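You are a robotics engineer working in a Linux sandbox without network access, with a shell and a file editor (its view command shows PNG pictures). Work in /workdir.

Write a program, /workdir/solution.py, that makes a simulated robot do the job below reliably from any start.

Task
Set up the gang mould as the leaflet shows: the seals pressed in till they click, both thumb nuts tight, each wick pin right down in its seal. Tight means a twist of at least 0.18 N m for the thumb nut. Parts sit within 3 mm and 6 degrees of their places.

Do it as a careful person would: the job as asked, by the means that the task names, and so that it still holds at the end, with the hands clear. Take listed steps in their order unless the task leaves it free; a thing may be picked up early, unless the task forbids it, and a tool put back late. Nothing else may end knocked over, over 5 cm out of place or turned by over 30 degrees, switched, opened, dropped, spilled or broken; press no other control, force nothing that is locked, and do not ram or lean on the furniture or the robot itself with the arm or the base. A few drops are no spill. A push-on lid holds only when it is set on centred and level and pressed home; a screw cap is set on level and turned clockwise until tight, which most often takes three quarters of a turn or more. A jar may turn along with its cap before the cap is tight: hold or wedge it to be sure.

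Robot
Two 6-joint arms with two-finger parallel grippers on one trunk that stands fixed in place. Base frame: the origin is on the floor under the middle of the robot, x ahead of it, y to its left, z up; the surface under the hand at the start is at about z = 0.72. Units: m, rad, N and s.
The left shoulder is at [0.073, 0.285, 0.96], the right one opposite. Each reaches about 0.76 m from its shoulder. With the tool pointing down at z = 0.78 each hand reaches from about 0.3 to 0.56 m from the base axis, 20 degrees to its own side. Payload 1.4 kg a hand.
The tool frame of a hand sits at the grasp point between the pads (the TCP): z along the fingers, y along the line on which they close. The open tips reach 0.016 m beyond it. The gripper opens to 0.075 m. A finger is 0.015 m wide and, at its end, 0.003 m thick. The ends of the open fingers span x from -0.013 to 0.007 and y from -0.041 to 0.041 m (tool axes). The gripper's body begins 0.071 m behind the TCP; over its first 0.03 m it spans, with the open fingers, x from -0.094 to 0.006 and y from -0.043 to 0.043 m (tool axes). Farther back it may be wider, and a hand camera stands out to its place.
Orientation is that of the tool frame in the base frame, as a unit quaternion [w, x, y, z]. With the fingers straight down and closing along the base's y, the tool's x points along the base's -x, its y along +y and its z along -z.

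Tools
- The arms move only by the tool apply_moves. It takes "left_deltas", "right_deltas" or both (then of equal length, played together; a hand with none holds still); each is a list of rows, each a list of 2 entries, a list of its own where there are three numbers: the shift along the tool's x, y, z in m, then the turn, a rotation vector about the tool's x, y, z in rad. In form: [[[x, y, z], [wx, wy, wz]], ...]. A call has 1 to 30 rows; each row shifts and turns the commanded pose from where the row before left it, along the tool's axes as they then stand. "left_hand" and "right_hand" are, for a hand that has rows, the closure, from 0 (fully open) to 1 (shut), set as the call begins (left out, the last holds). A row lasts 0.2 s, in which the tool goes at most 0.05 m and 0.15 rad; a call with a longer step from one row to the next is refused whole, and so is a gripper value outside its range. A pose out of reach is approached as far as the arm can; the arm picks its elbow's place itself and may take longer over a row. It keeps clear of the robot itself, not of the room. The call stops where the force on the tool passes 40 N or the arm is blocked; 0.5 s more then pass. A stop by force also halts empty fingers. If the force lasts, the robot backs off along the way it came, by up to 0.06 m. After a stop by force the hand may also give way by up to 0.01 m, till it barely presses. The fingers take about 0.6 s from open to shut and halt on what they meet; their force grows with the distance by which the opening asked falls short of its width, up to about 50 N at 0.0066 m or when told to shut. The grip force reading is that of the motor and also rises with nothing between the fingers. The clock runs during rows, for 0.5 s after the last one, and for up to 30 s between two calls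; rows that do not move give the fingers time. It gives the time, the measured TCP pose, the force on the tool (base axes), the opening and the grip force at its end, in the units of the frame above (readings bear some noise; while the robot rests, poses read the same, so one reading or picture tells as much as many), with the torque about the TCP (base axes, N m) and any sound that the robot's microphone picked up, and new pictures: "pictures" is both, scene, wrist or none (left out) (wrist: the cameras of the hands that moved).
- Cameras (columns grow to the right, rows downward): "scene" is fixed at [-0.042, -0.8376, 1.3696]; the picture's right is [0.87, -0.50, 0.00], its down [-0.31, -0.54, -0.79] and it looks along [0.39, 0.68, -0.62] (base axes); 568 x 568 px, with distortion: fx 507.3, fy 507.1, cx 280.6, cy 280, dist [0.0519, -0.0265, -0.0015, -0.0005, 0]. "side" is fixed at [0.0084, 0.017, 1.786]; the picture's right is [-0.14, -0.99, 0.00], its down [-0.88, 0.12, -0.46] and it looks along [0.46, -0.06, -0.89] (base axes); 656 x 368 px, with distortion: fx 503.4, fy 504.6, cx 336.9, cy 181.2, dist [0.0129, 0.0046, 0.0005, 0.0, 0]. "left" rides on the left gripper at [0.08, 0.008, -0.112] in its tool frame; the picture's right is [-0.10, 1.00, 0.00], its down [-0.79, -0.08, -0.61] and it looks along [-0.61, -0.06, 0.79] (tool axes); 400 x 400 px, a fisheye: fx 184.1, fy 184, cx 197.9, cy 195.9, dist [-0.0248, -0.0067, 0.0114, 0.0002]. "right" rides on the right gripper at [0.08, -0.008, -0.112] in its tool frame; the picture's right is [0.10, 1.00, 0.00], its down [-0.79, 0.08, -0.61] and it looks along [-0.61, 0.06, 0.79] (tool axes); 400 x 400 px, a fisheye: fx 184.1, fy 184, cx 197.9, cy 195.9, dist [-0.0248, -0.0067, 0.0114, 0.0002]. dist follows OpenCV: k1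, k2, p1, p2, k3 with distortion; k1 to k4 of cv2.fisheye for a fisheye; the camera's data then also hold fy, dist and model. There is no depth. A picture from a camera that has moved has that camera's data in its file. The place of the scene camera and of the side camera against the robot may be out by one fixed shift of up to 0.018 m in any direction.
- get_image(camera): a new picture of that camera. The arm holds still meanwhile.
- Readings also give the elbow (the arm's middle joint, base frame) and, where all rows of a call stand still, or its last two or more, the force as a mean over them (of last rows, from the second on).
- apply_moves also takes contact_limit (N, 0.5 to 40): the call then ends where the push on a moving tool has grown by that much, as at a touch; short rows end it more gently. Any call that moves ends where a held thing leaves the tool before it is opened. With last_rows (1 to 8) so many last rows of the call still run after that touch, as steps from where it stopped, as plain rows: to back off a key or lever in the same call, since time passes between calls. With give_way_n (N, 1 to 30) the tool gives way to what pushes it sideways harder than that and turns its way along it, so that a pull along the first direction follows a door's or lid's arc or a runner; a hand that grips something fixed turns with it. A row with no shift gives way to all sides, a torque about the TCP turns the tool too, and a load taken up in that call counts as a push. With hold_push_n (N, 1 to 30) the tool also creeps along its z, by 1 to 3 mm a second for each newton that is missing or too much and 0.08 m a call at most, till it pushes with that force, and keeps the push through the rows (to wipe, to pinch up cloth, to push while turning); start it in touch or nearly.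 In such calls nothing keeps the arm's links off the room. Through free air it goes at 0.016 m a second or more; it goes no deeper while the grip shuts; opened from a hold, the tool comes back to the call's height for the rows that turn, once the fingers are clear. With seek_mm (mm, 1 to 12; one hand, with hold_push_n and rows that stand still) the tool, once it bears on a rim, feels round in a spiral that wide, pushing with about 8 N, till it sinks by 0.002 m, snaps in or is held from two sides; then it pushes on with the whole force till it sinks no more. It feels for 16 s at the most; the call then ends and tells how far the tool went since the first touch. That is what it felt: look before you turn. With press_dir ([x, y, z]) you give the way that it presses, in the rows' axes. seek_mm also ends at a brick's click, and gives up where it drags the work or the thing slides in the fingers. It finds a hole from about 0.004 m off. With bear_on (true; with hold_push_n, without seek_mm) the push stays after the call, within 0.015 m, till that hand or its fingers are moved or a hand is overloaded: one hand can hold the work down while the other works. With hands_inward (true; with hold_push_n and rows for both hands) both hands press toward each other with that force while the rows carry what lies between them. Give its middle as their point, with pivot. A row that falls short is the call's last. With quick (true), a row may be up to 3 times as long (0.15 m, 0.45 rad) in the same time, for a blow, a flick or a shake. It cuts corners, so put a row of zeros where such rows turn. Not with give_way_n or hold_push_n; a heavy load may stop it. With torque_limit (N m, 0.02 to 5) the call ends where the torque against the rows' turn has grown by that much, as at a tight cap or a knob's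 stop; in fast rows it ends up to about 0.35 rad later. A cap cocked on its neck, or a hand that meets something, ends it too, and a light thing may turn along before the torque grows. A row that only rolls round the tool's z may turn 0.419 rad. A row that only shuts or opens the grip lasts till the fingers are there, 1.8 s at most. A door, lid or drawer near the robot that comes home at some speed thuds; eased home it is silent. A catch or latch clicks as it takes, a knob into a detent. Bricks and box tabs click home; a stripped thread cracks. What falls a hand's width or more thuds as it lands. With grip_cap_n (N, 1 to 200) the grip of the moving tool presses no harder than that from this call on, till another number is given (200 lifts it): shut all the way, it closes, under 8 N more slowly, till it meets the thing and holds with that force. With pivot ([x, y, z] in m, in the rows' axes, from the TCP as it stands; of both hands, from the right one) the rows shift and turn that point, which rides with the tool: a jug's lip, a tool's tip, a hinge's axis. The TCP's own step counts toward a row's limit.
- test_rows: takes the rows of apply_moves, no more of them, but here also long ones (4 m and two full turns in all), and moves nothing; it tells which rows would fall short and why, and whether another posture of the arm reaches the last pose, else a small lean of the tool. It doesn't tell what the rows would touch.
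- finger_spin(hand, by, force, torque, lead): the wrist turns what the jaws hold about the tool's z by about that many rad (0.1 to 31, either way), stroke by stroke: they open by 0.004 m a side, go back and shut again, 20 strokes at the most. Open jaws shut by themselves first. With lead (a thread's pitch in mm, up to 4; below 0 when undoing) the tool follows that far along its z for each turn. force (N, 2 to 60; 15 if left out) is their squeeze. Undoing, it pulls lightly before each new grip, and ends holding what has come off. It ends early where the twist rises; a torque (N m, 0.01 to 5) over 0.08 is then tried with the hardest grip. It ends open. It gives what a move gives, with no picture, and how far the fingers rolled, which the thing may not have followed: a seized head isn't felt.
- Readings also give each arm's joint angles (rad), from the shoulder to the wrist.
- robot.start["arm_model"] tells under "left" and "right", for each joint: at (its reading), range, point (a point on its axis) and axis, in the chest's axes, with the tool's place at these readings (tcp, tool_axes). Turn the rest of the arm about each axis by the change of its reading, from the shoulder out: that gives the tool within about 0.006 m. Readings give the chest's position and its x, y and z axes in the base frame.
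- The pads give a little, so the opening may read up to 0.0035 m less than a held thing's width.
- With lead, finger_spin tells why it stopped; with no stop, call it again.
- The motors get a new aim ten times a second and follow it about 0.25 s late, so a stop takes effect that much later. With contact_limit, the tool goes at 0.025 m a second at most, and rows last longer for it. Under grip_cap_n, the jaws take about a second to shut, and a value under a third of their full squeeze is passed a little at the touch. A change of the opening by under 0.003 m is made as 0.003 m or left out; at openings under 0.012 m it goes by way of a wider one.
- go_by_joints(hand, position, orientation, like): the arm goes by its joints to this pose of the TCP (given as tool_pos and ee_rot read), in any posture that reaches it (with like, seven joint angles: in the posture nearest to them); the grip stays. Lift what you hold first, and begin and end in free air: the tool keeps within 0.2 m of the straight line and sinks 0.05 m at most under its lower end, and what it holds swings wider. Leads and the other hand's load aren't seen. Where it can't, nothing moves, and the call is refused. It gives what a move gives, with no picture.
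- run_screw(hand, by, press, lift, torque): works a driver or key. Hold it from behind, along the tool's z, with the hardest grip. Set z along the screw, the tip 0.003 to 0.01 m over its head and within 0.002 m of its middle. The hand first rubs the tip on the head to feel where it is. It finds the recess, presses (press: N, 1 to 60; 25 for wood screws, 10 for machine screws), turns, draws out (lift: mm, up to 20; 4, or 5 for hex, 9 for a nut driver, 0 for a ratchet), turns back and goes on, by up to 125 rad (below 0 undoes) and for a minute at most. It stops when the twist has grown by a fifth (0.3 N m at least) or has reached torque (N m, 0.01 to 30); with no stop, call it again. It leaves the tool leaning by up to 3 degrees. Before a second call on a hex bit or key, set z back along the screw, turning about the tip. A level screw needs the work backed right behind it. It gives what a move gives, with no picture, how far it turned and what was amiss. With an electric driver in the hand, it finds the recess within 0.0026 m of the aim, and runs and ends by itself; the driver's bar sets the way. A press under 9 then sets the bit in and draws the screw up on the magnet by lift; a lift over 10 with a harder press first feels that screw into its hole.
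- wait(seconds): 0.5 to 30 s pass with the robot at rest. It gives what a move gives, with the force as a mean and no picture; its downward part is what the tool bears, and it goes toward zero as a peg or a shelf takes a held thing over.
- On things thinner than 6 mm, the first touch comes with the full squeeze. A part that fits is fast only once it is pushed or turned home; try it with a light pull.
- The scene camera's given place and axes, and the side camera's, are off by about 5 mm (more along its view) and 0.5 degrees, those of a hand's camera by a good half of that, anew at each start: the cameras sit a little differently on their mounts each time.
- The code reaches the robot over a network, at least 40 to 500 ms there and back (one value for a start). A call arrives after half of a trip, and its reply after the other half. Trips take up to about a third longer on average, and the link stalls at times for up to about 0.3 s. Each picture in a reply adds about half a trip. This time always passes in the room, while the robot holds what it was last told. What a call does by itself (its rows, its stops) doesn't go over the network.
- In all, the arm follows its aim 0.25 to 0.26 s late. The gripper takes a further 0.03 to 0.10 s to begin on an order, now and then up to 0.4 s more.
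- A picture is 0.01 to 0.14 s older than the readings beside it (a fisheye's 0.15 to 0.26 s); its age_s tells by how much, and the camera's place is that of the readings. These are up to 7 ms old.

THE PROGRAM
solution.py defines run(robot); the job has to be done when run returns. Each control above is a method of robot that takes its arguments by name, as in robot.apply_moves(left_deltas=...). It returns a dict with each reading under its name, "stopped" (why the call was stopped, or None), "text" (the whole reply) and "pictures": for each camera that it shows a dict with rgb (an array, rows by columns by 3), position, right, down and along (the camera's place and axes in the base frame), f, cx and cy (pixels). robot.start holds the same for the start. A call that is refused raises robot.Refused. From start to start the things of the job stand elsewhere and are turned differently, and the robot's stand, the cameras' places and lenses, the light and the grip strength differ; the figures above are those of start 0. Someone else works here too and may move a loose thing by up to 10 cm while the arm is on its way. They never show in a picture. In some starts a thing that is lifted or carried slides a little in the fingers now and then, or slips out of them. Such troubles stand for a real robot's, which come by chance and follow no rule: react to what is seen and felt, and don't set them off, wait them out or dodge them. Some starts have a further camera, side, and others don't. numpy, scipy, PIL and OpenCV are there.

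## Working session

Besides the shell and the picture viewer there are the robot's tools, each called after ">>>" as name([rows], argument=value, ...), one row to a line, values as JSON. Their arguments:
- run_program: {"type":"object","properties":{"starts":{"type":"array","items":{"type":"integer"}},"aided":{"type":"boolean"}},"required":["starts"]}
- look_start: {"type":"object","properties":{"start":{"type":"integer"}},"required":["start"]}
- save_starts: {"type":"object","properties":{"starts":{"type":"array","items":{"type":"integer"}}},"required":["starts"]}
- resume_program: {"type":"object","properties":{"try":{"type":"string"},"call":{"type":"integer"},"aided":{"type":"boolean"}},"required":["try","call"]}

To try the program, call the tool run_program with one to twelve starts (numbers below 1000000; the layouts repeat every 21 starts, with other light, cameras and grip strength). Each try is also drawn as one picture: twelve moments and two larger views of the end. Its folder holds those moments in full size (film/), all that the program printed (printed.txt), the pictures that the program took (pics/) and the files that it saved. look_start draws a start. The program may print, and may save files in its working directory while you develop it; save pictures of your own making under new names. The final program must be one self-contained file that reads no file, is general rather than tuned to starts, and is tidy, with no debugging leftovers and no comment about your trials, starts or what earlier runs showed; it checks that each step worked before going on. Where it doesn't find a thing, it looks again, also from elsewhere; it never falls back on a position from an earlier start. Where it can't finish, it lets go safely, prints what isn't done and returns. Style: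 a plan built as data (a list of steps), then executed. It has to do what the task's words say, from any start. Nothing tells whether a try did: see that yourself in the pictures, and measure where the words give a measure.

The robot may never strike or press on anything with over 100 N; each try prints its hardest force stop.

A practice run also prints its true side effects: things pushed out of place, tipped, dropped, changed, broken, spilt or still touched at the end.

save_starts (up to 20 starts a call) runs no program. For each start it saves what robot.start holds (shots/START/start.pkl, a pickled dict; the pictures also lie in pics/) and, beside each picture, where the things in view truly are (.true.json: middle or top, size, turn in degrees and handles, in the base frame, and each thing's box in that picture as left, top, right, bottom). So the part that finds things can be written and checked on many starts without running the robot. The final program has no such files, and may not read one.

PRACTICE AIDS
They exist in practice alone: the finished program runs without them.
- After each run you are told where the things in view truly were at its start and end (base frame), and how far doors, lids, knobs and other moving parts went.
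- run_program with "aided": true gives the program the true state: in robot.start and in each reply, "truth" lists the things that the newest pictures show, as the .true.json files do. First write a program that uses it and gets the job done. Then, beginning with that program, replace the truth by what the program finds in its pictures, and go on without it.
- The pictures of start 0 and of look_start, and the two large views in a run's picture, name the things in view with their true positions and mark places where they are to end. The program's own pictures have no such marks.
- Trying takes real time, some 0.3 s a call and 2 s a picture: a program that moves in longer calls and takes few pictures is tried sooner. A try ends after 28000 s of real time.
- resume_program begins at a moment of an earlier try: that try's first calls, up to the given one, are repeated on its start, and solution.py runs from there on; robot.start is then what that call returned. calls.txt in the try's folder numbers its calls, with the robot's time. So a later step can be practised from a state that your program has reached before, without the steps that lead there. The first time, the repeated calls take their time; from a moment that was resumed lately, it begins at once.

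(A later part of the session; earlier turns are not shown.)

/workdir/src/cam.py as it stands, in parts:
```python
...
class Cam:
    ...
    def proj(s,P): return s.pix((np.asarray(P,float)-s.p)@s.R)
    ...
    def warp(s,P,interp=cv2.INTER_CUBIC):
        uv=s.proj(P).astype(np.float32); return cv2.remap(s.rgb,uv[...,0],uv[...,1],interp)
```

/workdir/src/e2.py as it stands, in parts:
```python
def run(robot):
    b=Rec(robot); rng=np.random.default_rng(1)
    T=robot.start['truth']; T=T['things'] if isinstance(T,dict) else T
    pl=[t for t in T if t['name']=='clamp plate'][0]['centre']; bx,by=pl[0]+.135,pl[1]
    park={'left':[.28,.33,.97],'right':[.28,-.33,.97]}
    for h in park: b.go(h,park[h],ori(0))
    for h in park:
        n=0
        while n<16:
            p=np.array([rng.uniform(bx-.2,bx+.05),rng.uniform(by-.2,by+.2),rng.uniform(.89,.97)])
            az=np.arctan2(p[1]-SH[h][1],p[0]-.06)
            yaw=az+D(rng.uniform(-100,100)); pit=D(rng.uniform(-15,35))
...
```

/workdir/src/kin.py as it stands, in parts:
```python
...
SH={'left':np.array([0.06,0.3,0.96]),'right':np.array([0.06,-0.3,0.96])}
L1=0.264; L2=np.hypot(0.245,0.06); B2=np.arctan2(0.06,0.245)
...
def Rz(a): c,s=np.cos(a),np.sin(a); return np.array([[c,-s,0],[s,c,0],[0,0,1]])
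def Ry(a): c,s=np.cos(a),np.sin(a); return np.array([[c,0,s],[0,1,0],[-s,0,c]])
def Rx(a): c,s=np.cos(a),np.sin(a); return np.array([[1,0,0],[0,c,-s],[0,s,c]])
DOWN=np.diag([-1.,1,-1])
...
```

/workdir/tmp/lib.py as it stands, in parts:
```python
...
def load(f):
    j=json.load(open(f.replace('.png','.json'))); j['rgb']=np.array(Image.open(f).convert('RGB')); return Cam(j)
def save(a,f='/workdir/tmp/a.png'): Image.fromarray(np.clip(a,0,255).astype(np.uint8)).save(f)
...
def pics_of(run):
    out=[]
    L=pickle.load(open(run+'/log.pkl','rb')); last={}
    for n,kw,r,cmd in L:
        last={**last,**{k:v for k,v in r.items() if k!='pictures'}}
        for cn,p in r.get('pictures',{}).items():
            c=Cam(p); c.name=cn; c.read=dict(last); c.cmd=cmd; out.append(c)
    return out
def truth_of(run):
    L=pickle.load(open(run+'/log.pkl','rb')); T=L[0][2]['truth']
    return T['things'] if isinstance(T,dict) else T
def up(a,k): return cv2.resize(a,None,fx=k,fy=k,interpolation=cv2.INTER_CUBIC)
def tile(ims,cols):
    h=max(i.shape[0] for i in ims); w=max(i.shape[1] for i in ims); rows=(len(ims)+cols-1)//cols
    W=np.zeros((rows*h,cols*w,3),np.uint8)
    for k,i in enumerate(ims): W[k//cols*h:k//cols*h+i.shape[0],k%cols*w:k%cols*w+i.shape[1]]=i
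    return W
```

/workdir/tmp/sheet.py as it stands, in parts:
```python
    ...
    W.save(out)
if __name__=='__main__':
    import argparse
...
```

View /workdir/tmp/a.png

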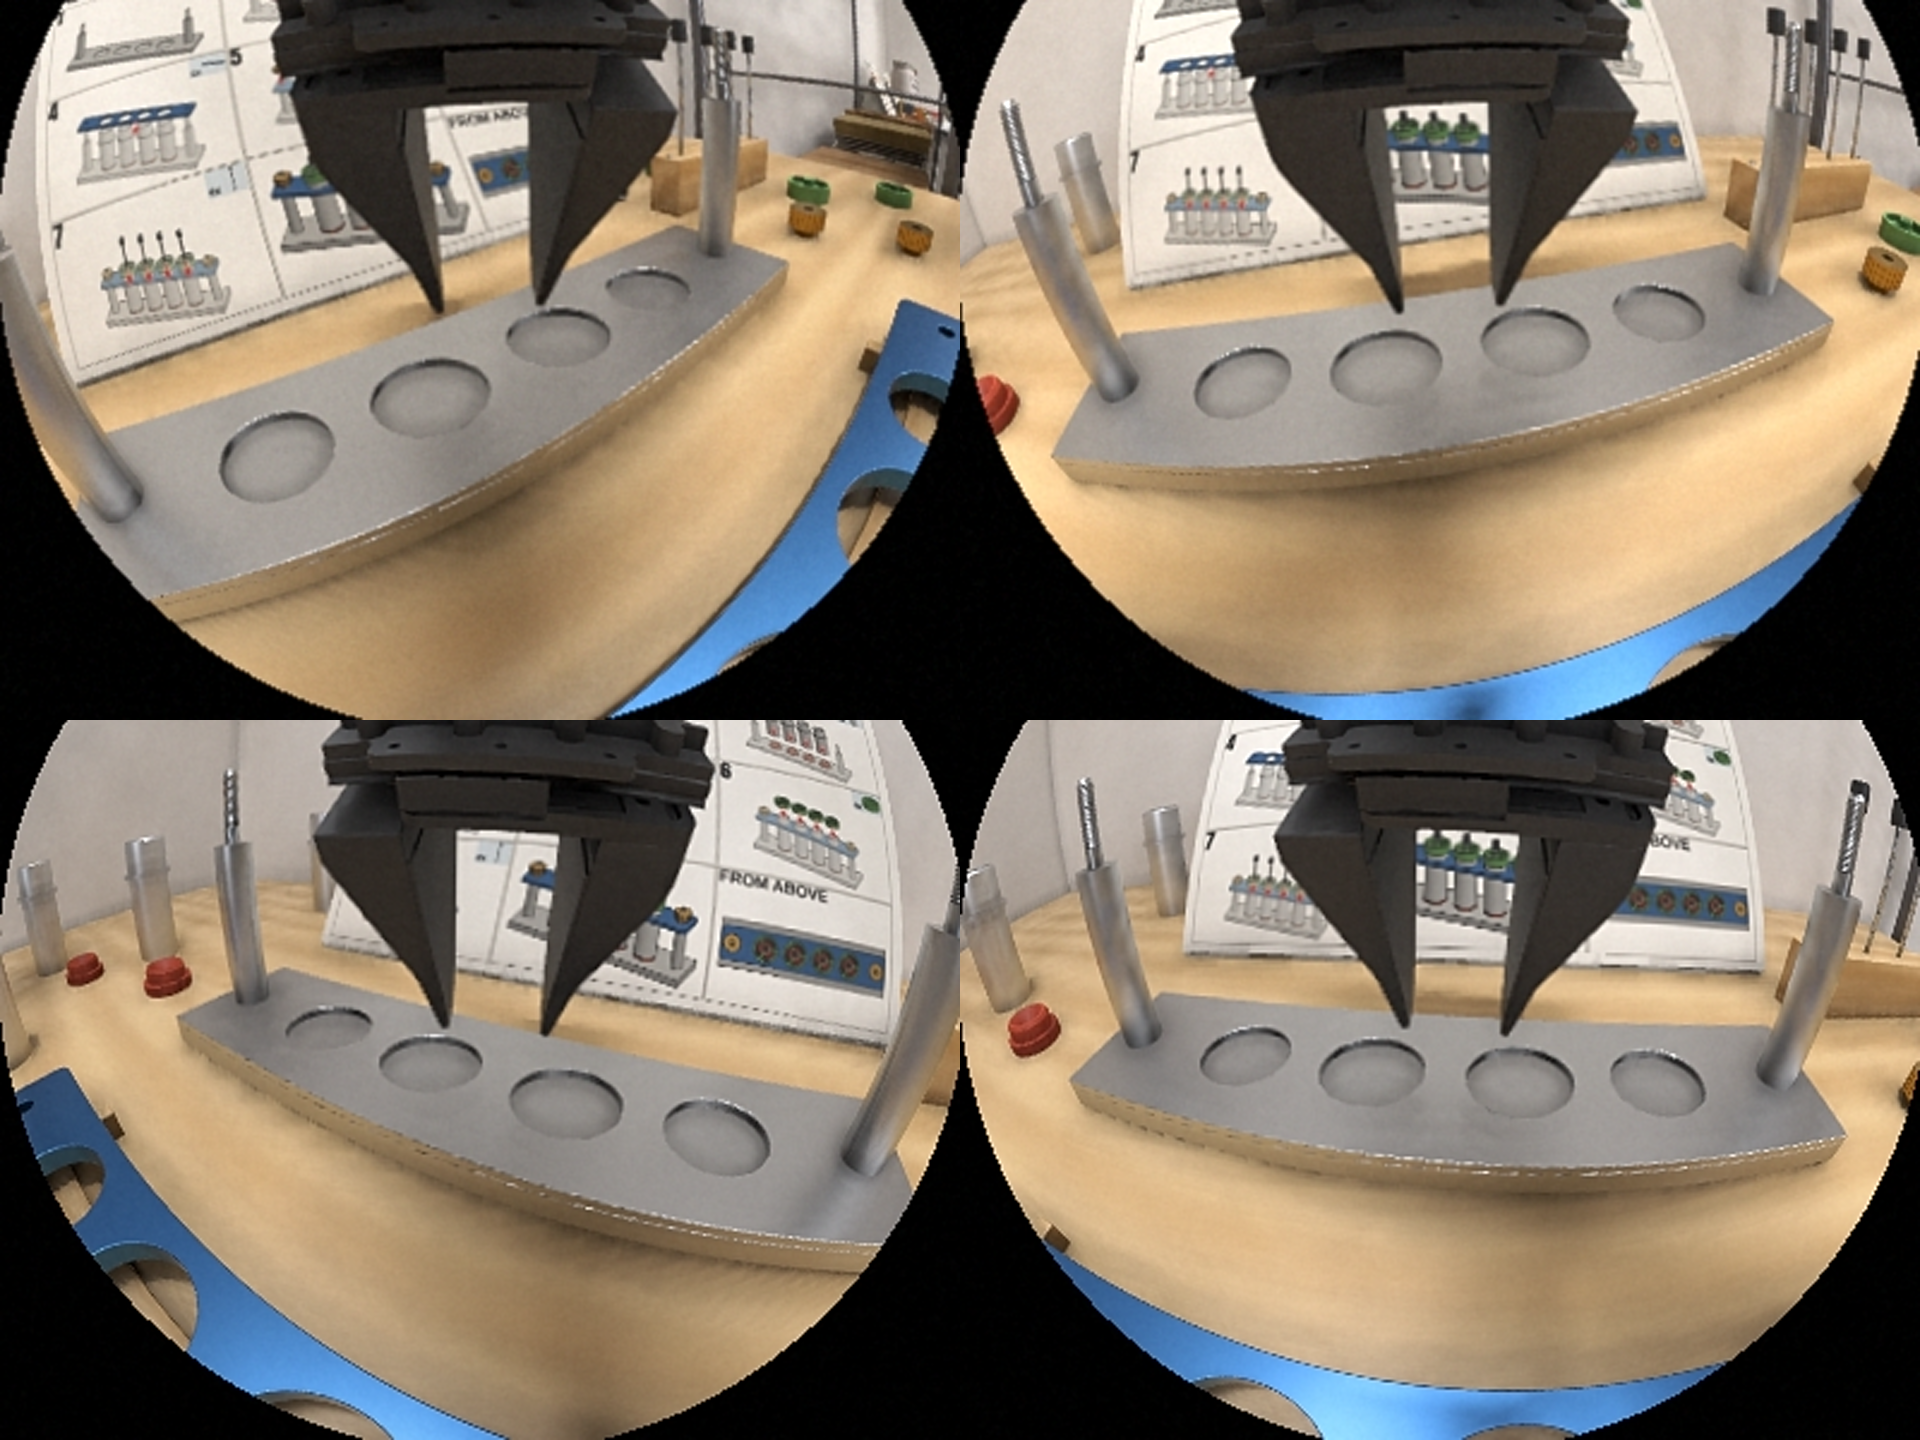

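```bash
cd /workdir; cat > tmp/edge.py <<'E'
exec(open('/workdir/tmp/lib.py').read())
from scipy.ndimage import gaussian_filter1d
from scipy.optimize import least_squares
Z=np.array([0,0,1.])
def circle(c,r,n=32,out=1,a0=0,a1=2*np.pi):
    a=a0+(np.arange(n)+.5)/n*(a1-a0); u=np.c_[np.cos(a),np.sin(a),0*a]
    return np.stack([np.array(c)+r*u,np.cross(Z,u),out*u],1)
def line(a,b,out,n):
    a,b=np.array(a,float),np.array(b,float); t=(np.arange(n)+.5)/n
    return np.stack([a+t[:,None]*(b-a),np.tile((b-a)/np.linalg.norm(b-a),(n,1)),np.tile(out,(n,1))],1)
def rect(hx,hy,z,step=.006,m=.006):
    ny=int(2*.15/step); nx=int(.05/step)
    return np.concatenate([line([s*hx,-hy+m,z],[s*hx,hy-m,z],[s,0,0],ny) for s in(-1,1)]+[line([-hx+m,s*hy,z],[hx-m,s*hy,z],[0,s,0],nx) for s in(-1,1)])
def frame2(c,E):
    uv=c.proj(E[:,0]); t=c.proj(E[:,0]+1e-4*E[:,1])-uv; t/=np.linalg.norm(t,axis=1,keepdims=True)+1e-12
    n=np.c_[-t[:,1],t[:,0]]; o=c.proj(E[:,0]+1e-4*E[:,2])-uv
    return uv,t,n*np.sign((n*o).sum(1))[:,None]
def profiles(c,uv,t,n,reach,step=.5):
    s=np.arange(-reach,reach+1e-6,step)
    if not hasattr(c,'fl'): c.fl=c.rgb.astype(np.float32)
    acc=0
    for k in(-1,0,1):
        q=(uv[:,None]+s[None,:,None]*n[:,None]+k*t[:,None]).astype(np.float32)
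        acc=acc+cv2.remap(c.fl,q[...,0],q[...,1],cv2.INTER_CUBIC,borderMode=cv2.BORDER_REPLICATE)/3
    return s,acc
def draw(c,E,k=3,img=None,col=(0,255,255)):
    im=up(c.rgb,k) if img is None else img
    for u in (c.proj(E[:,0] if E.ndim==3 else E)+.5)*k-.5:
        if np.all(np.abs(u)<1e4): cv2.circle(im,(int(round(u[0]*16)),int(round(u[1]*16))),12,col,-1,cv2.LINE_AA,4)
    return im
def moved(c,d):
    import copy; e=copy.copy(c); e.p=c.p+d[:3]; e.R=Rot.from_rotvec(d[3:]).as_matrix()@c.R; return e
def gripmask(c):
    g=cv2.GaussianBlur(c.rgb,(0,0),1).astype(int); m=((g.max(2)<105)&(g.max(2)-g.min(2)<22)).astype(np.uint8)
    m=cv2.morphologyEx(m,cv2.MORPH_OPEN,np.ones((3,3),np.uint8))
    n,l=cv2.connectedComponents(m); m=(l==l[370,200])|(l==l[2,2])
    return cv2.dilate(m.astype(np.uint8),np.ones((7,7),np.uint8))>0
def inview(c,uv):
    i=np.clip(np.round(uv).astype(int),0,399)
    if not hasattr(c,'mask'): c.mask=gripmask(c)
    return ~c.mask[i[:,1],i[:,0]]&(np.linalg.norm(uv-c.c,axis=1)<193)
def respond(c,E,W,reach):
    uv,t,n=frame2(c,E); s,pr=profiles(c,uv,t,n,reach)
    g=-gaussian_filter1d(pr,1.2,axis=1,order=1)*2
    r=np.where(np.abs(W).sum(1)[:,None]>0,np.einsum('nsc,nc->ns',g,W),np.linalg.norm(g,axis=2))
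    r[~inview(c,uv)]=0
    return uv,n,s,r
def peaks(s,r,sig):
    pk=np.zeros_like(r); m=(r[:,1:-1]>r[:,:-2])&(r[:,1:-1]>=r[:,2:])&(r[:,1:-1]>2); pk[:,1:-1]=np.where(m,r[:,1:-1],0)
    j=np.argmax(np.sqrt(pk)*np.exp(-s**2/2/sig**2),1); i=np.arange(len(r)); j=np.clip(j,1,len(s)-2)
    a,b,d=r[i,j-1],r[i,j],r[i,j+1]
    return s[j]+.25*(a-d)/np.minimum(a-2*b+d,-1e-6)*(pk[i,j]>0),pk[i,j]
def fitpose(c,model,sigs=(12,8,5,3,2,1.5,1,1),prior=(.01,.06)):
    d=np.zeros(6); P=np.diag([prior[0]**-2]*3+[prior[1]**-2]*3)
    for sig in sigs:
        e=moved(c,d); E,W=model(e,sig); uv,n,s,r=respond(e,E,W,max(4,2.5*sig)); c.mask=e.mask; c.fl=e.fl
        off,st=peaks(s,r,sig)
        J=np.stack([((moved(c,d+1e-5*np.eye(6)[k]).proj(E[:,0])-uv)*n).sum(1)/1e-5 for k in range(6)],1)
        dd=np.zeros(6)
        for it in range(6):
            res=off-J@dd; w=st/(st+6)/(1+(res/(sig*.4))**2)**2/(sig*.5)**2
            dd=np.linalg.solve(J.T@(J*w[:,None])+P,J.T@(w*off)-P@d)
        d=d+dd
    res=off-J@dd
    return d,(st>0).sum(),((st>0)&(np.abs(res)<.6)).sum()
BLUE=np.array([-1,0,1.])/2**.5; GREY=np.array([-1,0,1.])/2**.5
E
cat > tmp/g1.py <<'E'
exec(open('/workdir/tmp/edge.py').read())
names=['px','py','pyaw','phx','phy','pr','pitch','bx','by','byaw','bz','bhx','bhy','br','sr','sy']
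def geom(g,cp):
    g=dict(zip(names,g))
    def put(E,x,y,a): 
        E=E@Rz(a).T; E[:,0]+=[x,y,0]; return E
    ys=(np.arange(4)-1.5)*g['pitch']
    A=put(np.concatenate([rect(g['phx'],g['phy'],.74)]+[circle([0,y,.74],g['pr'],20,-1) for y in ys]+[circle([0,s*g['sy'],.74],g['sr'],6,-1) for s in(-1,1)]),g['px'],g['py'],g['pyaw'])
    B=put(rect(g['bhx'],g['bhy'],g['bz']),g['bx'],g['by'],g['byaw'])
    C=put(np.concatenate([circle([0,y,g['bz']],g['br'],24,-1) for y in ys]),g['bx'],g['by'],g['byaw'])
    facing=((cp-A[:,0])*A[:,2]).sum(1)>0
    E=np.concatenate([A,B,C]); W=np.r_[np.tile(BLUE,(len(A),1)),np.tile(GREY,(len(B),1)),np.zeros((len(C),3))]
    kind=np.r_[np.where(facing,1,0),2+(((cp-B[:,0])*B[:,2]).sum(1)>0),4+(((cp-C[:,0])*C[:,2]).sum(1)>0)]
    return E,W,kind
def g0(run):
    pl=[t for t in truth_of(run) if t['name']=='clamp plate'][0]['centre']
    return np.array([pl[0],pl[1],0,.028,.158,.0205,.054,pl[0]+.135,pl[1],0,.732,.04,.158,.0195,.0045,.14])
def coarse(c,g):
    E,W,k=geom(g,c.p); m=(k==0)|(k==2)|(k==3); E,W=E[m],W[m]
    ch=cv2.GaussianBlur(c.rgb.astype(np.float32)@BLUE.astype(np.float32),(0,0),2); gy,gx=np.gradient(ch)
    c.mask=gripmask(c); gx[c.mask]=0; gy[c.mask]=0
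    best=(-1e9,None)
    for a in np.radians(np.arange(-7,7.1,1)):
        for b in np.radians(np.arange(-7,7.1,1)):
            d=np.r_[0,0,0,c.R@[a,b,0]]; uv,t,n=frame2(moved(c,d),E); i=np.clip(np.round(uv).astype(int),0,399)
            sc=np.tanh(-(gx[i[:,1],i[:,0]]*n[:,0]+gy[i[:,1],i[:,0]]*n[:,1])/5).sum()
            if sc>best[0]: best=(sc,d)
    return best[1]
if __name__=='__main__':
  for run in ['runs/004_start26','runs/004_start9','runs/004_start7']:
    g=g0(run); out=[]; ims=[]
    def model(e,sig):
        E,W,k=geom(g,e.p); m=(k!=1)&((k<4)|(sig<2.5)); return E[m],W[m]
    for c in [c for c in pics_of(run)[4:-5] if c.fish]:
        d0=coarse(c,g); e=moved(c,d0)
        d,n,good=fitpose(e,model,(6,5,4,3,2,1.5,1,1)); e=moved(e,d)
        out.append((c,e,n,good))
        print(c.name[0],n,good,((e.p-c.p)*1000).round(1),np.degrees(Rot.from_matrix(e.R@c.R.T).as_rotvec()).round(1),end=' | ') if run[-1]=='9' else 0
        ims.append(draw(e,model(e,1)[0],2))
    pickle.dump([(e.p,e.R,n,good) for c,e,n,good in out],open(run+'/poses.pkl','wb'))
    if run[-1]=='9': save(tile([ims[i] for i in(0,5,18,22,30,39)],3))
E
time python3 tmp/g1.py
```

```text
l 309 252 [17.1 -1.3  0.9] [ 1.1 -0.6 -3.4] | l 213 164 [14.5 -0.9 -6.9] [-0.6 -0.4 -4.5] | l 290 223 [-2.3  3.7 -3.1] [ 0.4  0.2 -4.3] | l 303 218 [12.1 -2.1  0.9] [ 1.7  0.4 -3.4] | l 308 245 [18.1  0.9  0.4] [ 0.7  0.8 -4.1] | l 189 144 [13.   1.8 -1.2] [ 0.   0.5 -4. ] | l 318 214 [ 8.7  5.4 -1.4] [ 1.7  0.4 -4.2] | l 264 187 [ 4.6  2.3 -0.3] [ 1.4  1.  -4.4] | l 223 152 [3.8 9.6 5.7] [ 3.9 -0.  -3.3] | l 297 232 [12.8 -1.1 -1.5] [ 1.1 -0.2 -4. ] | l 305 248 [17.6 -7.1 -0.9] [ 0.2  0.7 -4.2] | l 264 234 [18.7 -4.   1.3] [-0.   1.4 -4.4] | l 327 283 [16.1 -1.8  1.6] [ 0.8 -0.  -3.9] | l 267 231 [18.5 -3.7  0.3] [ 0.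   1.1 -4.1] | l 319 228 [ 6.2  6.  -0.4] [ 1.7  0.8 -4.2] | l 230 195 [ 13.5 -10.7  -1.5] [ 0.2  0.3 -4.3] | l 190 122 [  7.1 -12.5  -0.6] [ 2.3 -0.4 -3.6] | l 211 189 [ 5.2  4.6 -3. ] [ 2.6 -1.  -3.5] | l 202 187 [ 4.2  3.8 -4.2] [ 2.4 -1.4 -3.8] | l 224 208 [ 1.4  6.8 -5.9] [ 2.4 -0.7 -3.8] | l 246 228 [ 2.4  5.6 -3.5] [ 2.4  0.2 -3.9] | r 316 237 [6.4 9.9 4. ] [ 0.9  1.9 -0.5] | r 332 273 [9.8 1.5 6.3] [2.  0.9 0.1] | r 199 165 [ 1.4  0.2 -3.4] [ 2.7  1.  -0.5] | r 289 213 [9.8 1.5 5.1] [ 2.3  1.4 -0. ] | r 240 194 [-0.5 -0.7 -6. ] [3.  0.5 0.5] | r 267 206 [ 2.6  2.3 -2.2] [ 2.3  1.6 -0.4] | r 298 226 [5.6 5.7 0.7] [1.5 2.1 0.1] | r 292 252 [ 2.8 -2.6 -0.5] [2.4 1.8 0.1] | r 248 195 [ 1.3 -3.1 -3.5] [2.8 1.6 0.2] | r 343 303 [5.9 3.  4.2] [1.9 1.1 0.3] | r 313 227 [2.5 0.  4.1] [2.1 1.1 1.2] | r 311 241 [ 2.8 -4.   0.2] [2.6 1.7 1.2] | r 361 310 [ 2.9 -2.1  1.8] [2.3 0.7 0.7] | r 271 231 [ 4.9 -3.6 -8.4] [2.4 2.1 0. ] | r 304 248 [ 2.3 -2.2  0.8] [2.3 0.9 0.4] | r 285 229 [ 2.6 -2.2 -2.2] [2.6 0.7 0.7] | r 244 220 [-1.7 -0.8 -3. ] [ 1.7 -0.1  1.2] | r 244 221 [-2.1 -1.5 -3.5] [ 1.7 -0.3  1.4] | r 239 216 [-1.7 -2.1 -3.3] [ 1.8 -0.4  1.5] | r 227 206 [-0.3 -3.  -3.7] [ 2.  -0.5  0.9] | r 245 227 [-1.3 -1.2 -3.4] [ 2.1 -0.2  0.9] | 
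real	0m16.848s
user	0m14.065s
sys	0m0.825s
```

View /workdir/tmp/a.png

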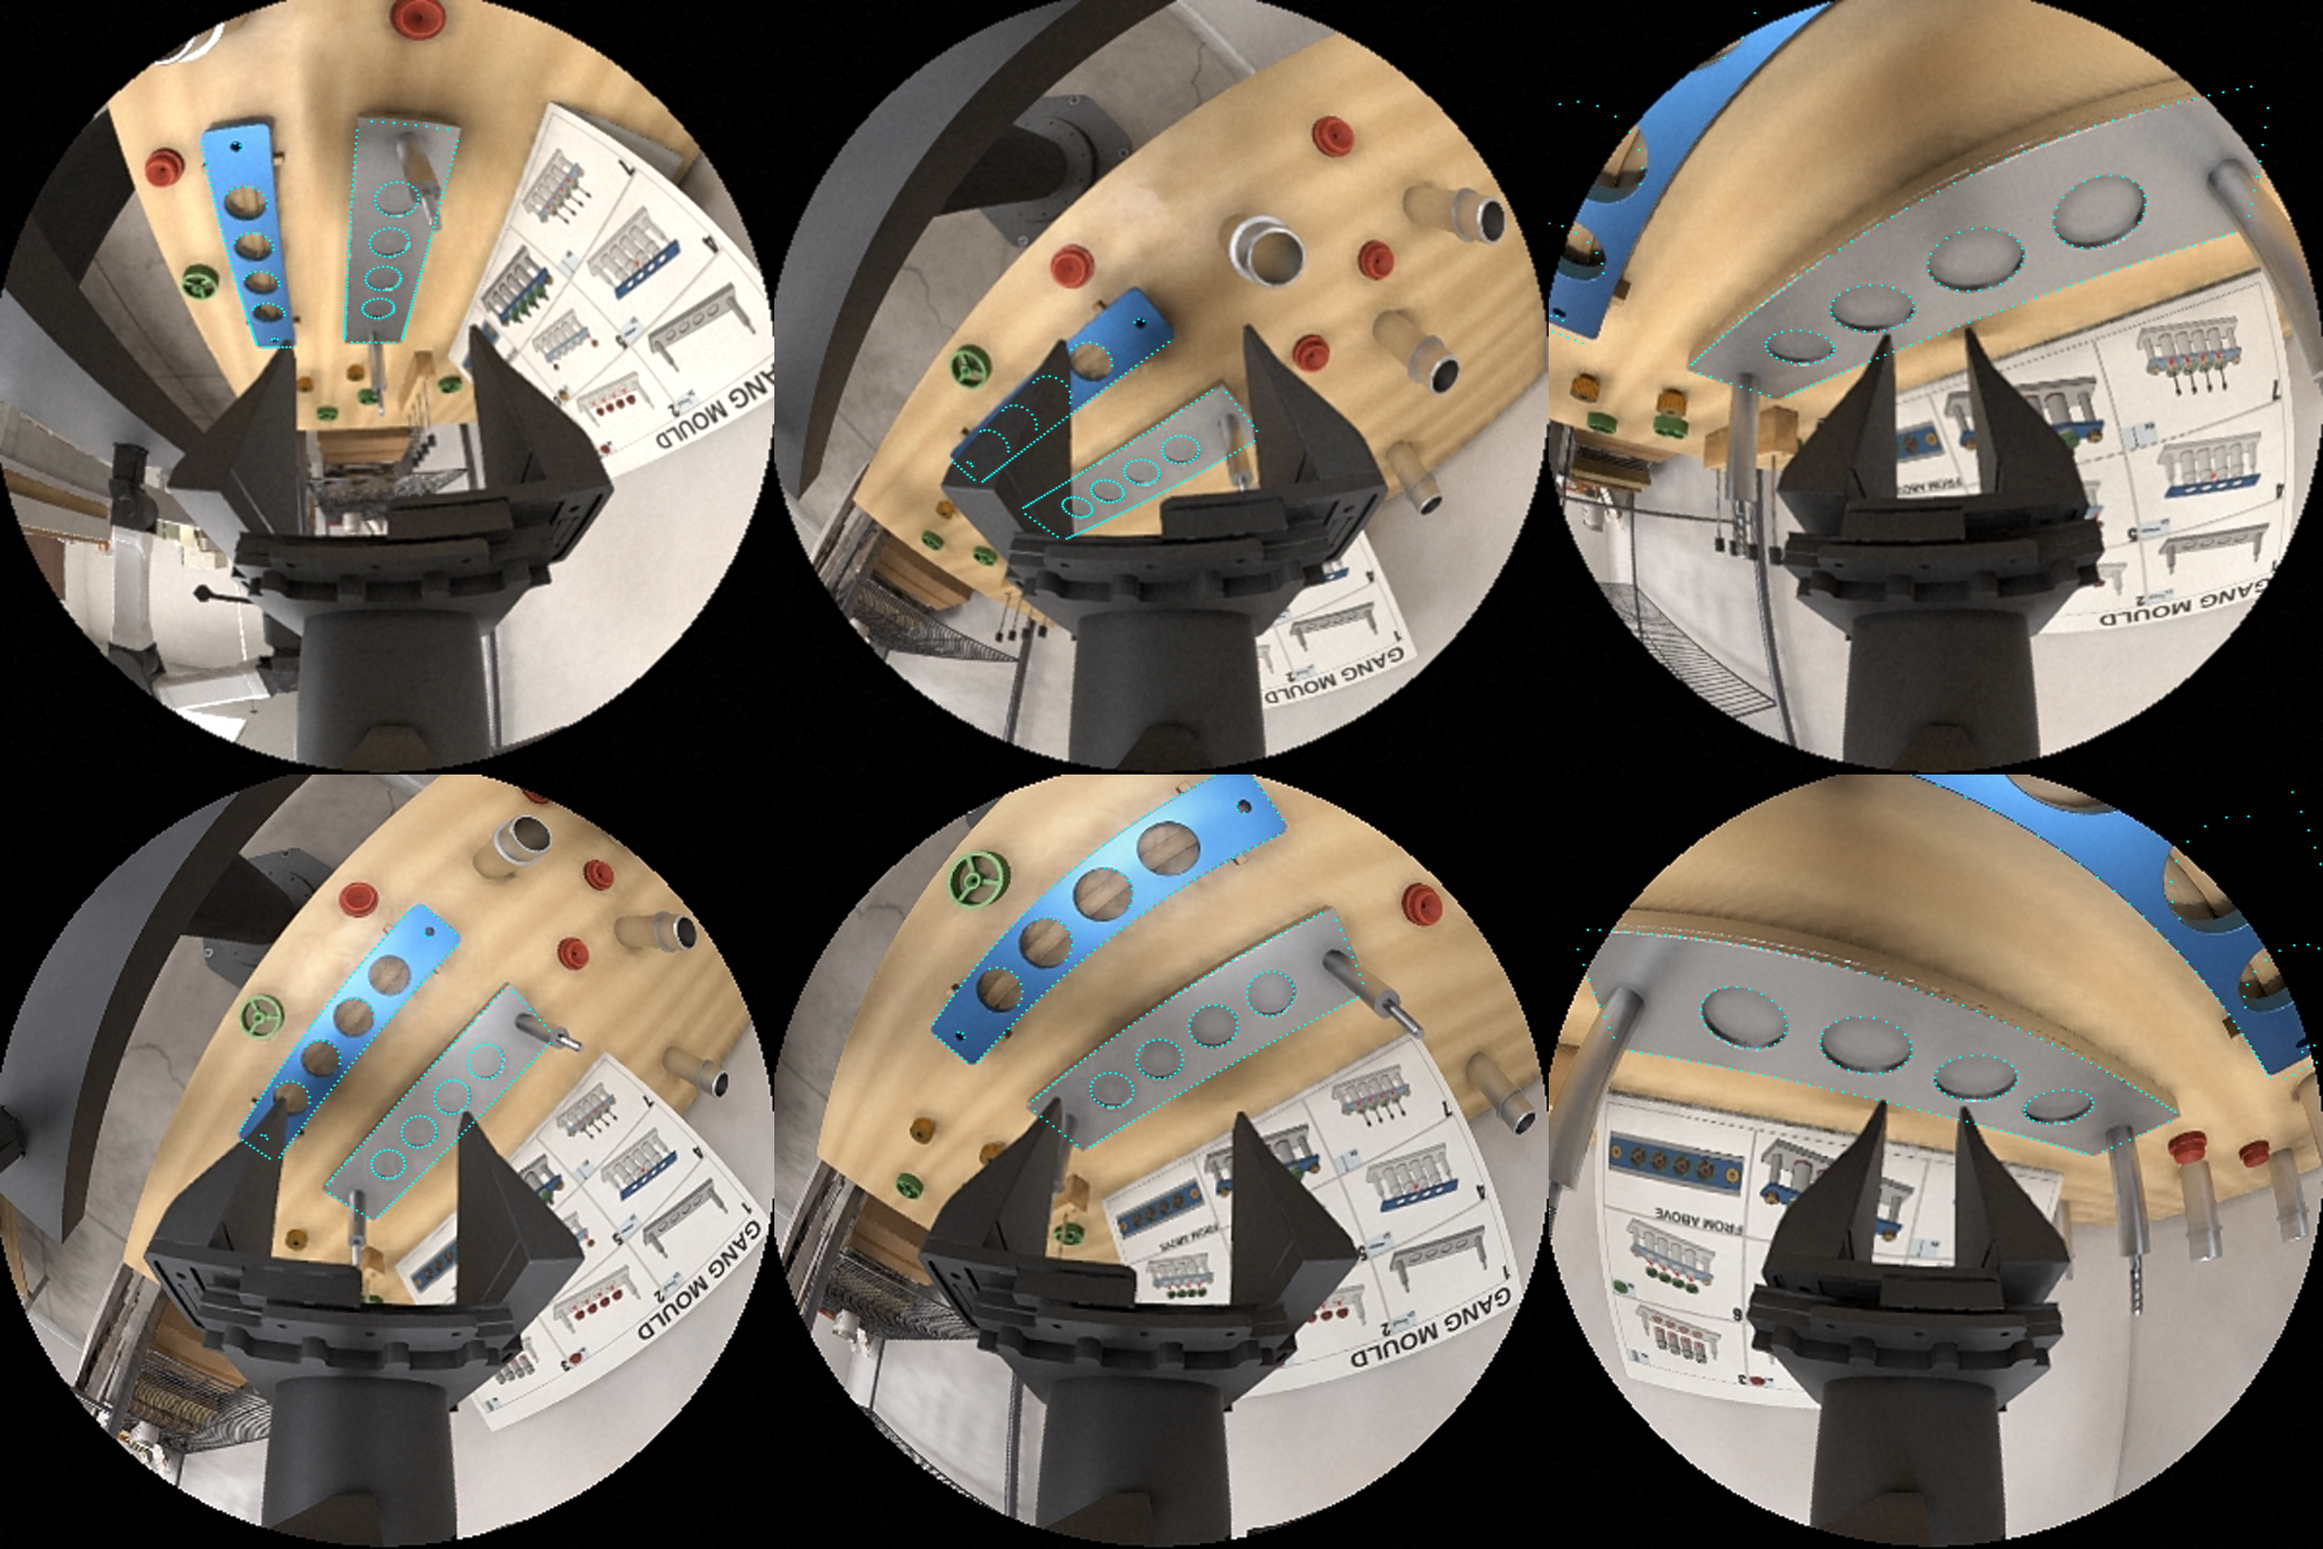

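```bash
cd /workdir; cat > tmp/g2.py <<'E'
__name__='x'
exec(open('/workdir/tmp/g1.py').read())
for run in ['runs/004_start26','runs/004_start9','runs/004_start7']:
    g=g0(run); C=[c for c in pics_of(run)[4:-5] if c.fish]; PS=pickle.load(open(run+'/poses.pkl','rb'))
    E_=[]
    for c,(p,R,n,good) in zip(C,PS):
        e=moved(c,np.zeros(6)); e.p,e.R=p,R; E_.append(e)
    free=[i for i,n in enumerate(names) if n not in('px','py','pyaw','pitch')]
    for it in range(5):
        S=np.zeros((len(free),)*2); v=np.zeros(len(free)); keep=[]; stats=[]
        for e in E_:
            E,W,k=geom(g,e.p); uv,n,s,r=respond(e,E,W,4); off,st=peaks(s,r,1.2)
            w=st/(st+6)/(1+(off/.5)**2)**2*(k!=1)
            stats.append(np.c_[k,off,st])
            J=np.stack([((moved(e,1e-5*np.eye(6)[q]).proj(E[:,0])-uv)*n).sum(1)/1e-5 for q in range(6)],1)
            G=np.stack([((e.proj(geom(g+1e-5*np.eye(len(g))[q],e.p)[0][:,0])-uv)*n).sum(1)/1e-5 for q in free],1)
            A=J.T@(J*w[:,None])+np.eye(6)*10; B=J.T@(G*w[:,None]); a=J.T@(w*off); Ai=np.linalg.inv(A)
            S+=G.T@(G*w[:,None])-B.T@Ai@B; v+=G.T@(w*off)-B.T@Ai@a; keep.append((Ai,B,a))
        dg=np.linalg.solve(S,v); g[free]+=dg
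        E_=[moved(e,Ai@(a-B@dg)) for e,(Ai,B,a) in zip(E_,keep)]
    print(' '.join('%s=%.2f'%(n,x*1000) for n,x in zip(names,g)))
    s=np.concatenate(stats); s=s[s[:,2]>0]
    print([(k,round(float(np.median(s[s[:,0]==k,1])),2),round(float(1.48*np.median(np.abs(s[s[:,0]==k,1]))),2),round(float(np.median(s[s[:,0]==k,2])))) for k in range(6)])
    pickle.dump((g,[(e.p,e.R) for e in E_]),open(run+'/poses2.pkl','wb'))
E
time python3 tmp/g2.py
cat >> src/kin.py <<'E'
def chain(h,q):
    """joint points, axes, TCP, tool axes"""
    s=-1 if h=='left' else 1
    R=Rz(s*q[0]); P=[SH[h].copy()]; A=[s*R[:,2]]
    p=SH[h]+R@[.02,0,0]; P.append(p); A.append(R[:,1]); R=R@Ry(q[1])
    p=p+R@[0,0,L1]; P.append(p); A.append(R[:,1]); R=R@Ry(q[2]-np.pi/2)
    p=p+R@[.245,0,.06]; P.append(p); A.append(R[:,1]); R=R@Ry(q[3]-np.pi/2)
    p=p+R@[0,0,-.074]; P.append(p); A.append(-s*R[:,0]); R=R@Rx(-s*(q[4]-np.pi/2))
    P.append(p); A.append(-s*R[:,2]); R=R@Rz(-s*q[5])@DOWN
    return np.array(P),np.array(A),p+R@[.044,0,.1663],R
E
cat > tmp/g3.py <<'E'
exec(open('/workdir/tmp/edge.py').read())
for run in ['runs/004_start26','runs/004_start9','runs/004_start7']:
    C=[c for c in pics_of(run)[4:-5] if c.fish]; g,PS=pickle.load(open(run+'/poses2.pkl','rb'))
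    for h in ['left','right']:
        rows=[];Y=[];fe=[]
        for c,(p,R) in zip(C,PS):
            if c.name!=h: continue
            q=np.delete(c.read[h+'_joint angles'],2); P,A,t,Rt=chain(h,q)
            fe.append(t-c.read[h+'_tool_pos'])
            J=np.r_[np.cross(A,c.p-P).T,A.T]
            M=np.block([[Rt,np.zeros((3,3))],[np.zeros((3,3)),Rt]])
            com=t+Rt@[-.044,0,-.12]
            tau=np.einsum('ij,ij->i',A,np.cross(com-P,[0,0,-1.]))
            tau2=tau.copy(); tau2[1]+=A[1]@np.cross(P[2]-P[1],[0,0,-1.])*1.2+A[1]@np.cross(P[3]-P[1],[0,0,-1.]); tau2[2]+=A[2]@np.cross(P[3]-P[2],[0,0,-1.])
            B=np.r_[np.c_[np.eye(3),-np.array([[0,-1,0],[1,0,0],[0,0,0]])@np.zeros(3)][:,:3],np.zeros((3,3))]
            rows.append(np.c_[J,M,(J*tau2)[:,1:5],B]); Y.append(np.r_[p-c.p,Rot.from_matrix(R@c.R.T).as_rotvec()])
        X=np.array(rows);Y=np.array(Y); w=1/np.array([.001]*3+[.005]*3)
        for label,pr in [('off',[.05]*6+[.003]*3+[.005]*3+[1e-6]*4+[1e-3]*3),('off+sag',[.05]*6+[.003]*3+[.005]*3+[.1]*4+[1e-3]*3)]:
            Aw=(X*w[None,:,None]).reshape(-1,X.shape[2]); th=np.linalg.solve(Aw.T@Aw+np.diag(np.array(pr)**-2.),Aw.T@(Y*w).ravel())
            r=Y-X@th
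            print(run[-2:],h,label,'rms mm',(r[:,:3].std(0)*1000).round(1),'deg',np.degrees(r[:,3:].std(0)).round(2),'off',np.degrees(th[:6]).round(1),'mount',(th[6:9]*1000).round(1),np.degrees(th[9:12]).round(1),'sag',th[12:16].round(3))
print('fk',np.abs(fe).max(0))
E
python3 tmp/g3.py
```

```text
px=290.00 py=15.00 pyaw=0.00 phx=27.90 phy=157.96 pr=19.48 pitch=54.00 bx=424.80 by=14.96 byaw=-0.79 bz=736.82 bhx=40.31 bhy=159.95 br=19.89 sr=3.88 sy=139.83
[(0, 0.0, 0.11, 35), (1, 0.2, 0.33, 29), (2, -0.0, 0.13, 15), (3, 0.04, 0.2, 12), (4, -0.05, 0.66, 7), (5, -0.11, 0.39, 38)]
px=340.00 py=-35.00 pyaw=0.00 phx=27.83 phy=157.77 pr=19.53 pitch=54.00 bx=474.80 by=-35.01 byaw=-0.69 bz=736.44 bhx=40.23 bhy=159.89 br=19.88 sr=4.09 sy=139.87
[(0, 0.0, 0.1, 34), (1, 0.28, 0.44, 28), (2, 0.0, 0.13, 15), (3, 0.04, 0.21, 11), (4, -0.04, 0.69, 6), (5, -0.1, 0.4, 39)]
px=340.00 py=-135.00 pyaw=0.00 phx=27.84 phy=157.80 pr=19.47 pitch=54.00 bx=474.82 by=-135.10 byaw=-0.92 bz=735.70 bhx=40.21 bhy=159.87 br=19.93 sr=4.09 sy=139.83
[(0, 0.0, 0.1, 35), (1, 0.32, 0.48, 28), (2, -0.01, 0.13, 15), (3, 0.07, 0.25, 11), (4, -0.04, 0.84, 6), (5, -0.1, 0.46, 33)]
26 left off rms mm [1.  1.1 1.4] deg [0.3  0.16 0.28] off [-0.4  0.1  0.6 -1.2 -0.5 -3.3] mount [-5.   1.   0.5] [-0.3 -0.7  0. ] sag [ 0.  0.  0. -0.]
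26 left off+sag rms mm [0.9 1.2 1.1] deg [0.27 0.17 0.27] off [-0.3 -1.  -0.9 -1.3 -0.5 -3.3] mount [-5.2  1.3  0.7] [-0.2 -0.7 -0. ] sag [ 0.018  0.062  0.019 -0.033]
26 right off rms mm [1.1 1.4 1.3] deg [0.25 0.16 0.2 ] off [-0.  -0.1  0.5 -2.   0.2  1. ] mount [ 0.8  5.  -4.3] [ 0.1 -0.3 -0.1] sag [ 0. -0.  0. -0.]
26 right off+sag rms mm [1.1 1.5 1. ] deg [0.25 0.22 0.19] off [ 0.  -1.1  0.8 -1.9  0.2  1.1] mount [ 0.9  4.8 -3.5] [ 0.1 -0.3 -0.1] sag [ 0.013 -0.005  0.071 -0.037]
t9 left off rms mm [2.1 6.3 1.7] deg [0.57 0.27 0.25] off [ 1.   0.   0.2 -0.2  1.1 -3.3] mount [-1.9 -1.7  2.6] [-0.  -0.   0.1] sag [ 0. -0. -0. -0.]
t9 left off+sag rms mm [2.  6.1 1.4] deg [0.62 0.29 0.24] off [ 1.1 -2.5  5.2 -0.2  1.1 -3.2] mount [-2.3 -1.1  1.8] [0. 0. 0.] sag [ 0.035 -0.152 -0.03  -0.11 ]
t9 right off rms mm [0.9 1.1 1.2] deg [0.21 0.18 0.18] off [-0.6 -0.1  0.6 -1.7 -1.7 -0.7] mount [-0.9  2.9 -3. ] [-0.3 -0.3 -0.1] sag [ 0.  0.  0. -0.]
t9 right off+sag rms mm [0.9 1.2 0.9] deg [0.23 0.21 0.17] off [-0.6 -1.2  0.  -1.6 -1.7 -0.7] mount [-0.8  2.8 -2.4] [-0.4 -0.3 -0.1] sag [ 0.015  0.029  0.039 -0.01 ]
t7 left off rms mm [0.8 0.8 1.3] deg [0.12 0.2  0.19] off [ 0.4  0.3  0.3 -1.2  1.1  1.3] mount [-0.3  0.2 -4.9] [-0.2  0.1 -0. ] sag [0. 0. 0. 0.]
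t7 left off+sag rms mm [0.8 0.8 1.1] deg [0.11 0.22 0.19] off [ 0.4 -0.6  0.1 -1.2  1.1  1.2] mount [-0.1  0.1 -4.2] [-0.2  0.1 -0. ] sag [0.013 0.007 0.047 0.028]
t7 right off rms mm [2.3 5.5 3. ] deg [1.36 0.46 0.57] off [ 0.6  1.1 -1.2  2.   1.6 -3.5] mount [ 2.7  1.4 -2.7] [-0.1  0.1 -0.1] sag [-0.  0.  0.  0.]
t7 right off+sag rms mm [2.3 5.5 2.9] deg [1.35 0.43 0.57] off [ 0.6  2.6 -1.7  2.   1.5 -3.6] mount [ 2.5  1.4 -2.8] [-0.1  0.1 -0.1] sag [-0.026  0.012  0.015  0.121]
fk [0.0006 0.0006 0.0005]
real	0m13.748s
user	0m11.304s
sys	0m0.424s
```

```bash
cd /workdir; cat >> tmp/edge.py <<'E'
def profile(c,xy,z0,z1,hw,k=8,grid=.005):
    v=np.r_[np.array(xy)-c.p[:2],0]; v/=np.linalg.norm(v); u=np.cross(v,Z)
    a=np.arange(-hw,hw,.001/k); z=np.arange(z1,z0,-.001/k)
    im=c.warp(np.r_[xy,0]+a[None,:,None]*u+z[:,None,None]*Z).copy()
    for zz in np.arange(np.ceil(z0/grid)*grid,z1,grid):
        y=int((z1-zz)*1000*k); cv2.line(im,(0,y),(10,y),(255,255,0)); cv2.putText(im,'%d'%round(zz*1000),(12,y+4),0,.35,(255,255,0))
        for x in np.arange(-np.floor(hw/grid)*grid,hw,grid): cv2.circle(im,(int((x+hw)*1000*k),y),1,(0,255,255) if abs(x)>1e-6 else (255,0,0),-1)
    return im
def posed(run):
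    C=[c for c in pics_of(run)[4:-5] if c.fish]; g,PS=pickle.load(open(run+'/poses2.pkl','rb'))
    for c,(p,R) in zip(C,PS): c.p0,c.R0=c.p,c.R; c.p,c.R=p,R
    return C,g
E
python3 -c "
exec(open('tmp/edge.py').read())
C,g=posed('runs/004_start9')
ims=[profile(C[i],[.4748,-.035+s*.14],.725,.865,.02) for i,s in [(19,1),(41,1),(41,-1),(39,1),(38,-1),(17,-1)]]
save(tile(ims,6))
"
```

```text
(no output)
```

View /workdir/tmp/a.png

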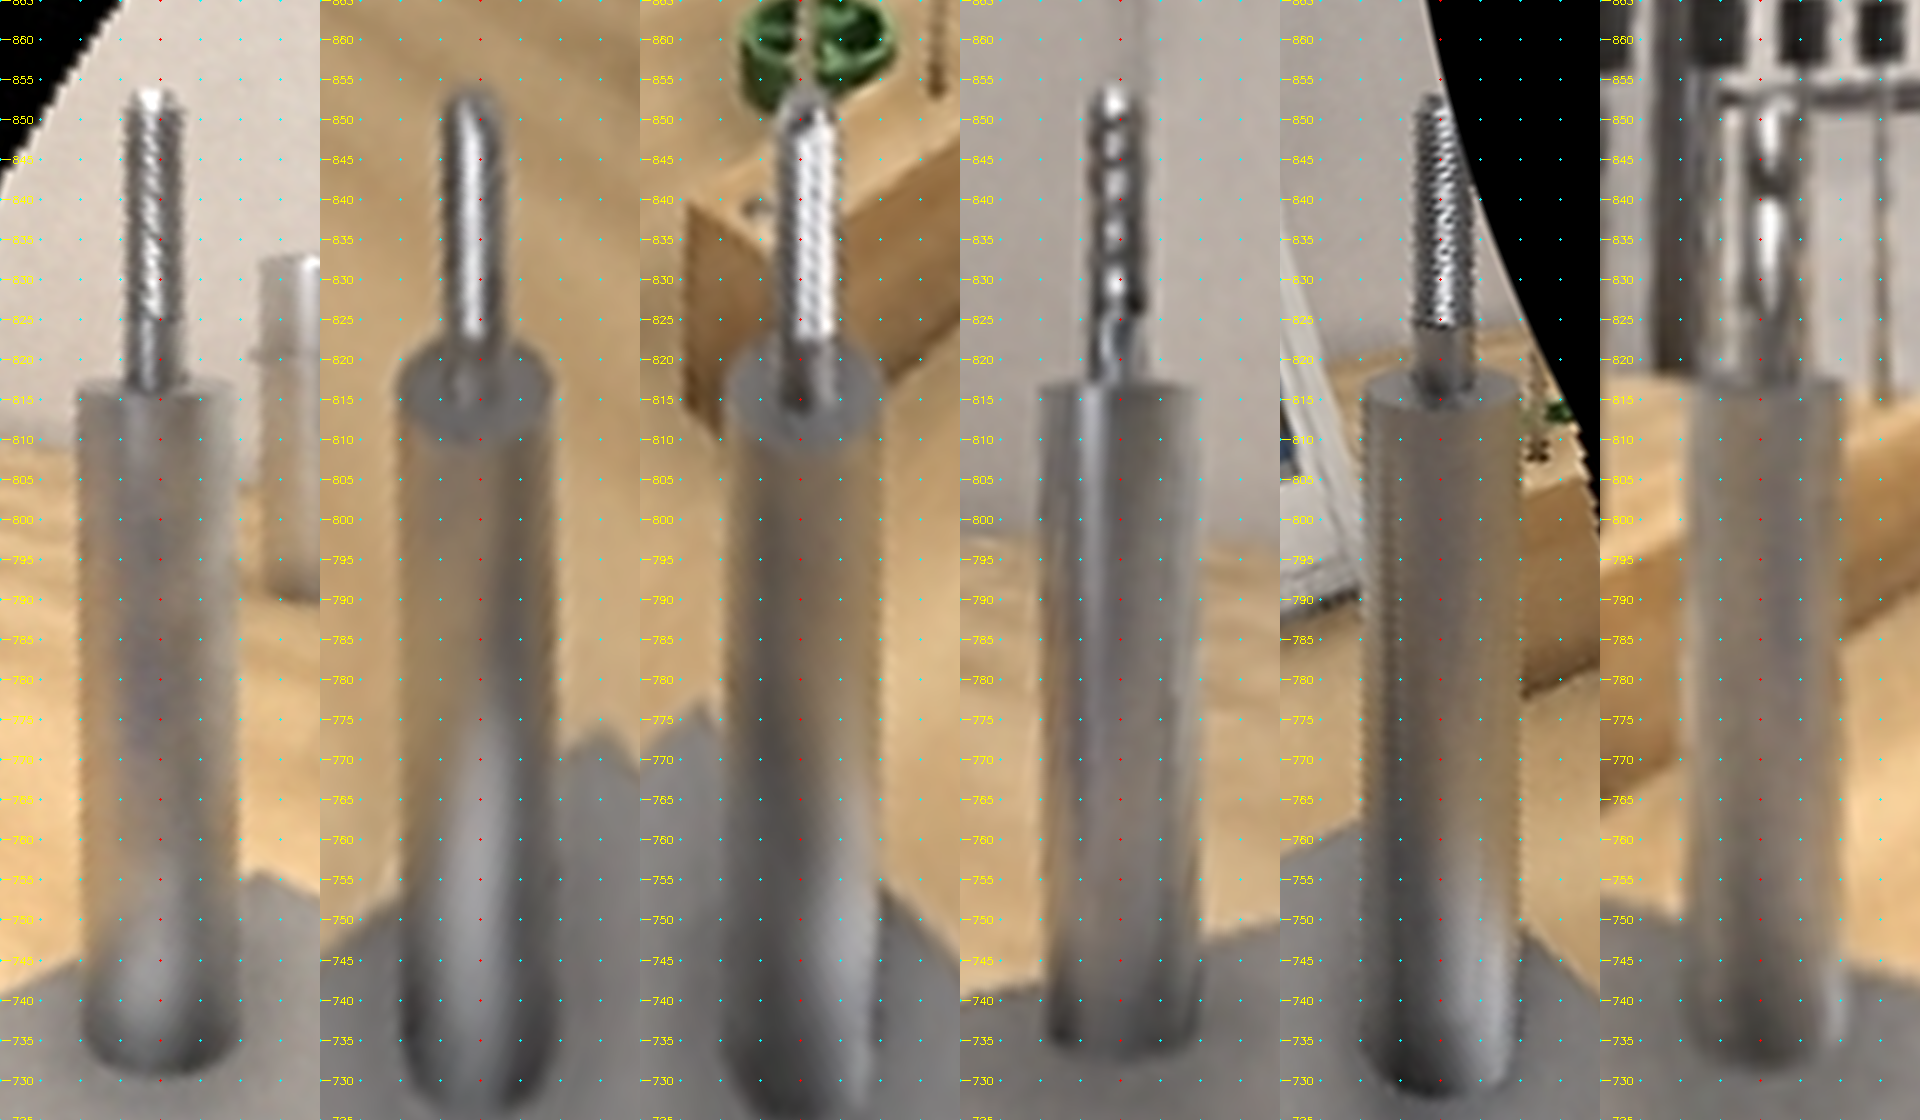

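```bash
cd /workdir; python3 -c "
exec(open('tmp/edge.py').read())
def best(name,zc,n,run):
    C,g=posed(run); L=[]
    for t in truth_of(run):
        if t['name']!=name: continue
        for c in C:
            p=np.r_[t['centre'][:2],zc]; v=p-c.p; uv=c.proj(np.array([p,p+[0,0,.02],p-[0,0,.02]]))
            if inview(c,uv).all() and np.linalg.norm(uv[0]-c.c)<170: L.append((np.linalg.norm(v),np.degrees(np.arcsin(-v[2]/np.linalg.norm(v))),c,t['centre'][:2]))
    return L
def pick(name,zc):
    L=sum([best(name,zc,3,r) for r in ['runs/004_start9','runs/004_start7','runs/004_start26']],[])
    a=sorted(L,key=lambda l:l[0]*(1+abs(l[1])/25))[:3]; b=sorted(L,key=lambda l:l[0])[:1]
    print(name,[(round(l[0],3),round(l[1])) for l in a+b]); return a+b
A=[profile(l[2],l[3],.705,.755,.03) for l in pick('tip seal',.73)]
B=[profile(l[2],l[3],.705,.755,.03) for l in pick('centring cap',.73)]
T=[profile(l[2],l[3],.71,.835,.03,6) for l in pick('mould tube',.79)]
P=[profile(l[2],l[3],.755,.88,.02,6) for l in pick('wick pin',.83)[:2]]
save(tile([tile(A+B,4),tile([np.hstack([x[:745] for x in T+P])],1)],1))
"
```

```text
tip seal [(np.float64(0.269), 23), (np.float64(0.293), 22), (np.float64(0.324), 18), (np.float64(0.269), 23)]
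centring cap [(np.float64(0.431), 13), (np.float64(0.451), 13), (np.float64(0.432), 15), (np.float64(0.252), 82)]
mould tube [(np.float64(0.321), 7), (np.float64(0.299), 11), (np.float64(0.323), 8), (np.float64(0.235), 71)]
wick pin [(np.float64(0.319), 1), (np.float64(0.32), 1), (np.float64(0.349), 0), (np.float64(0.212), 44)]
```

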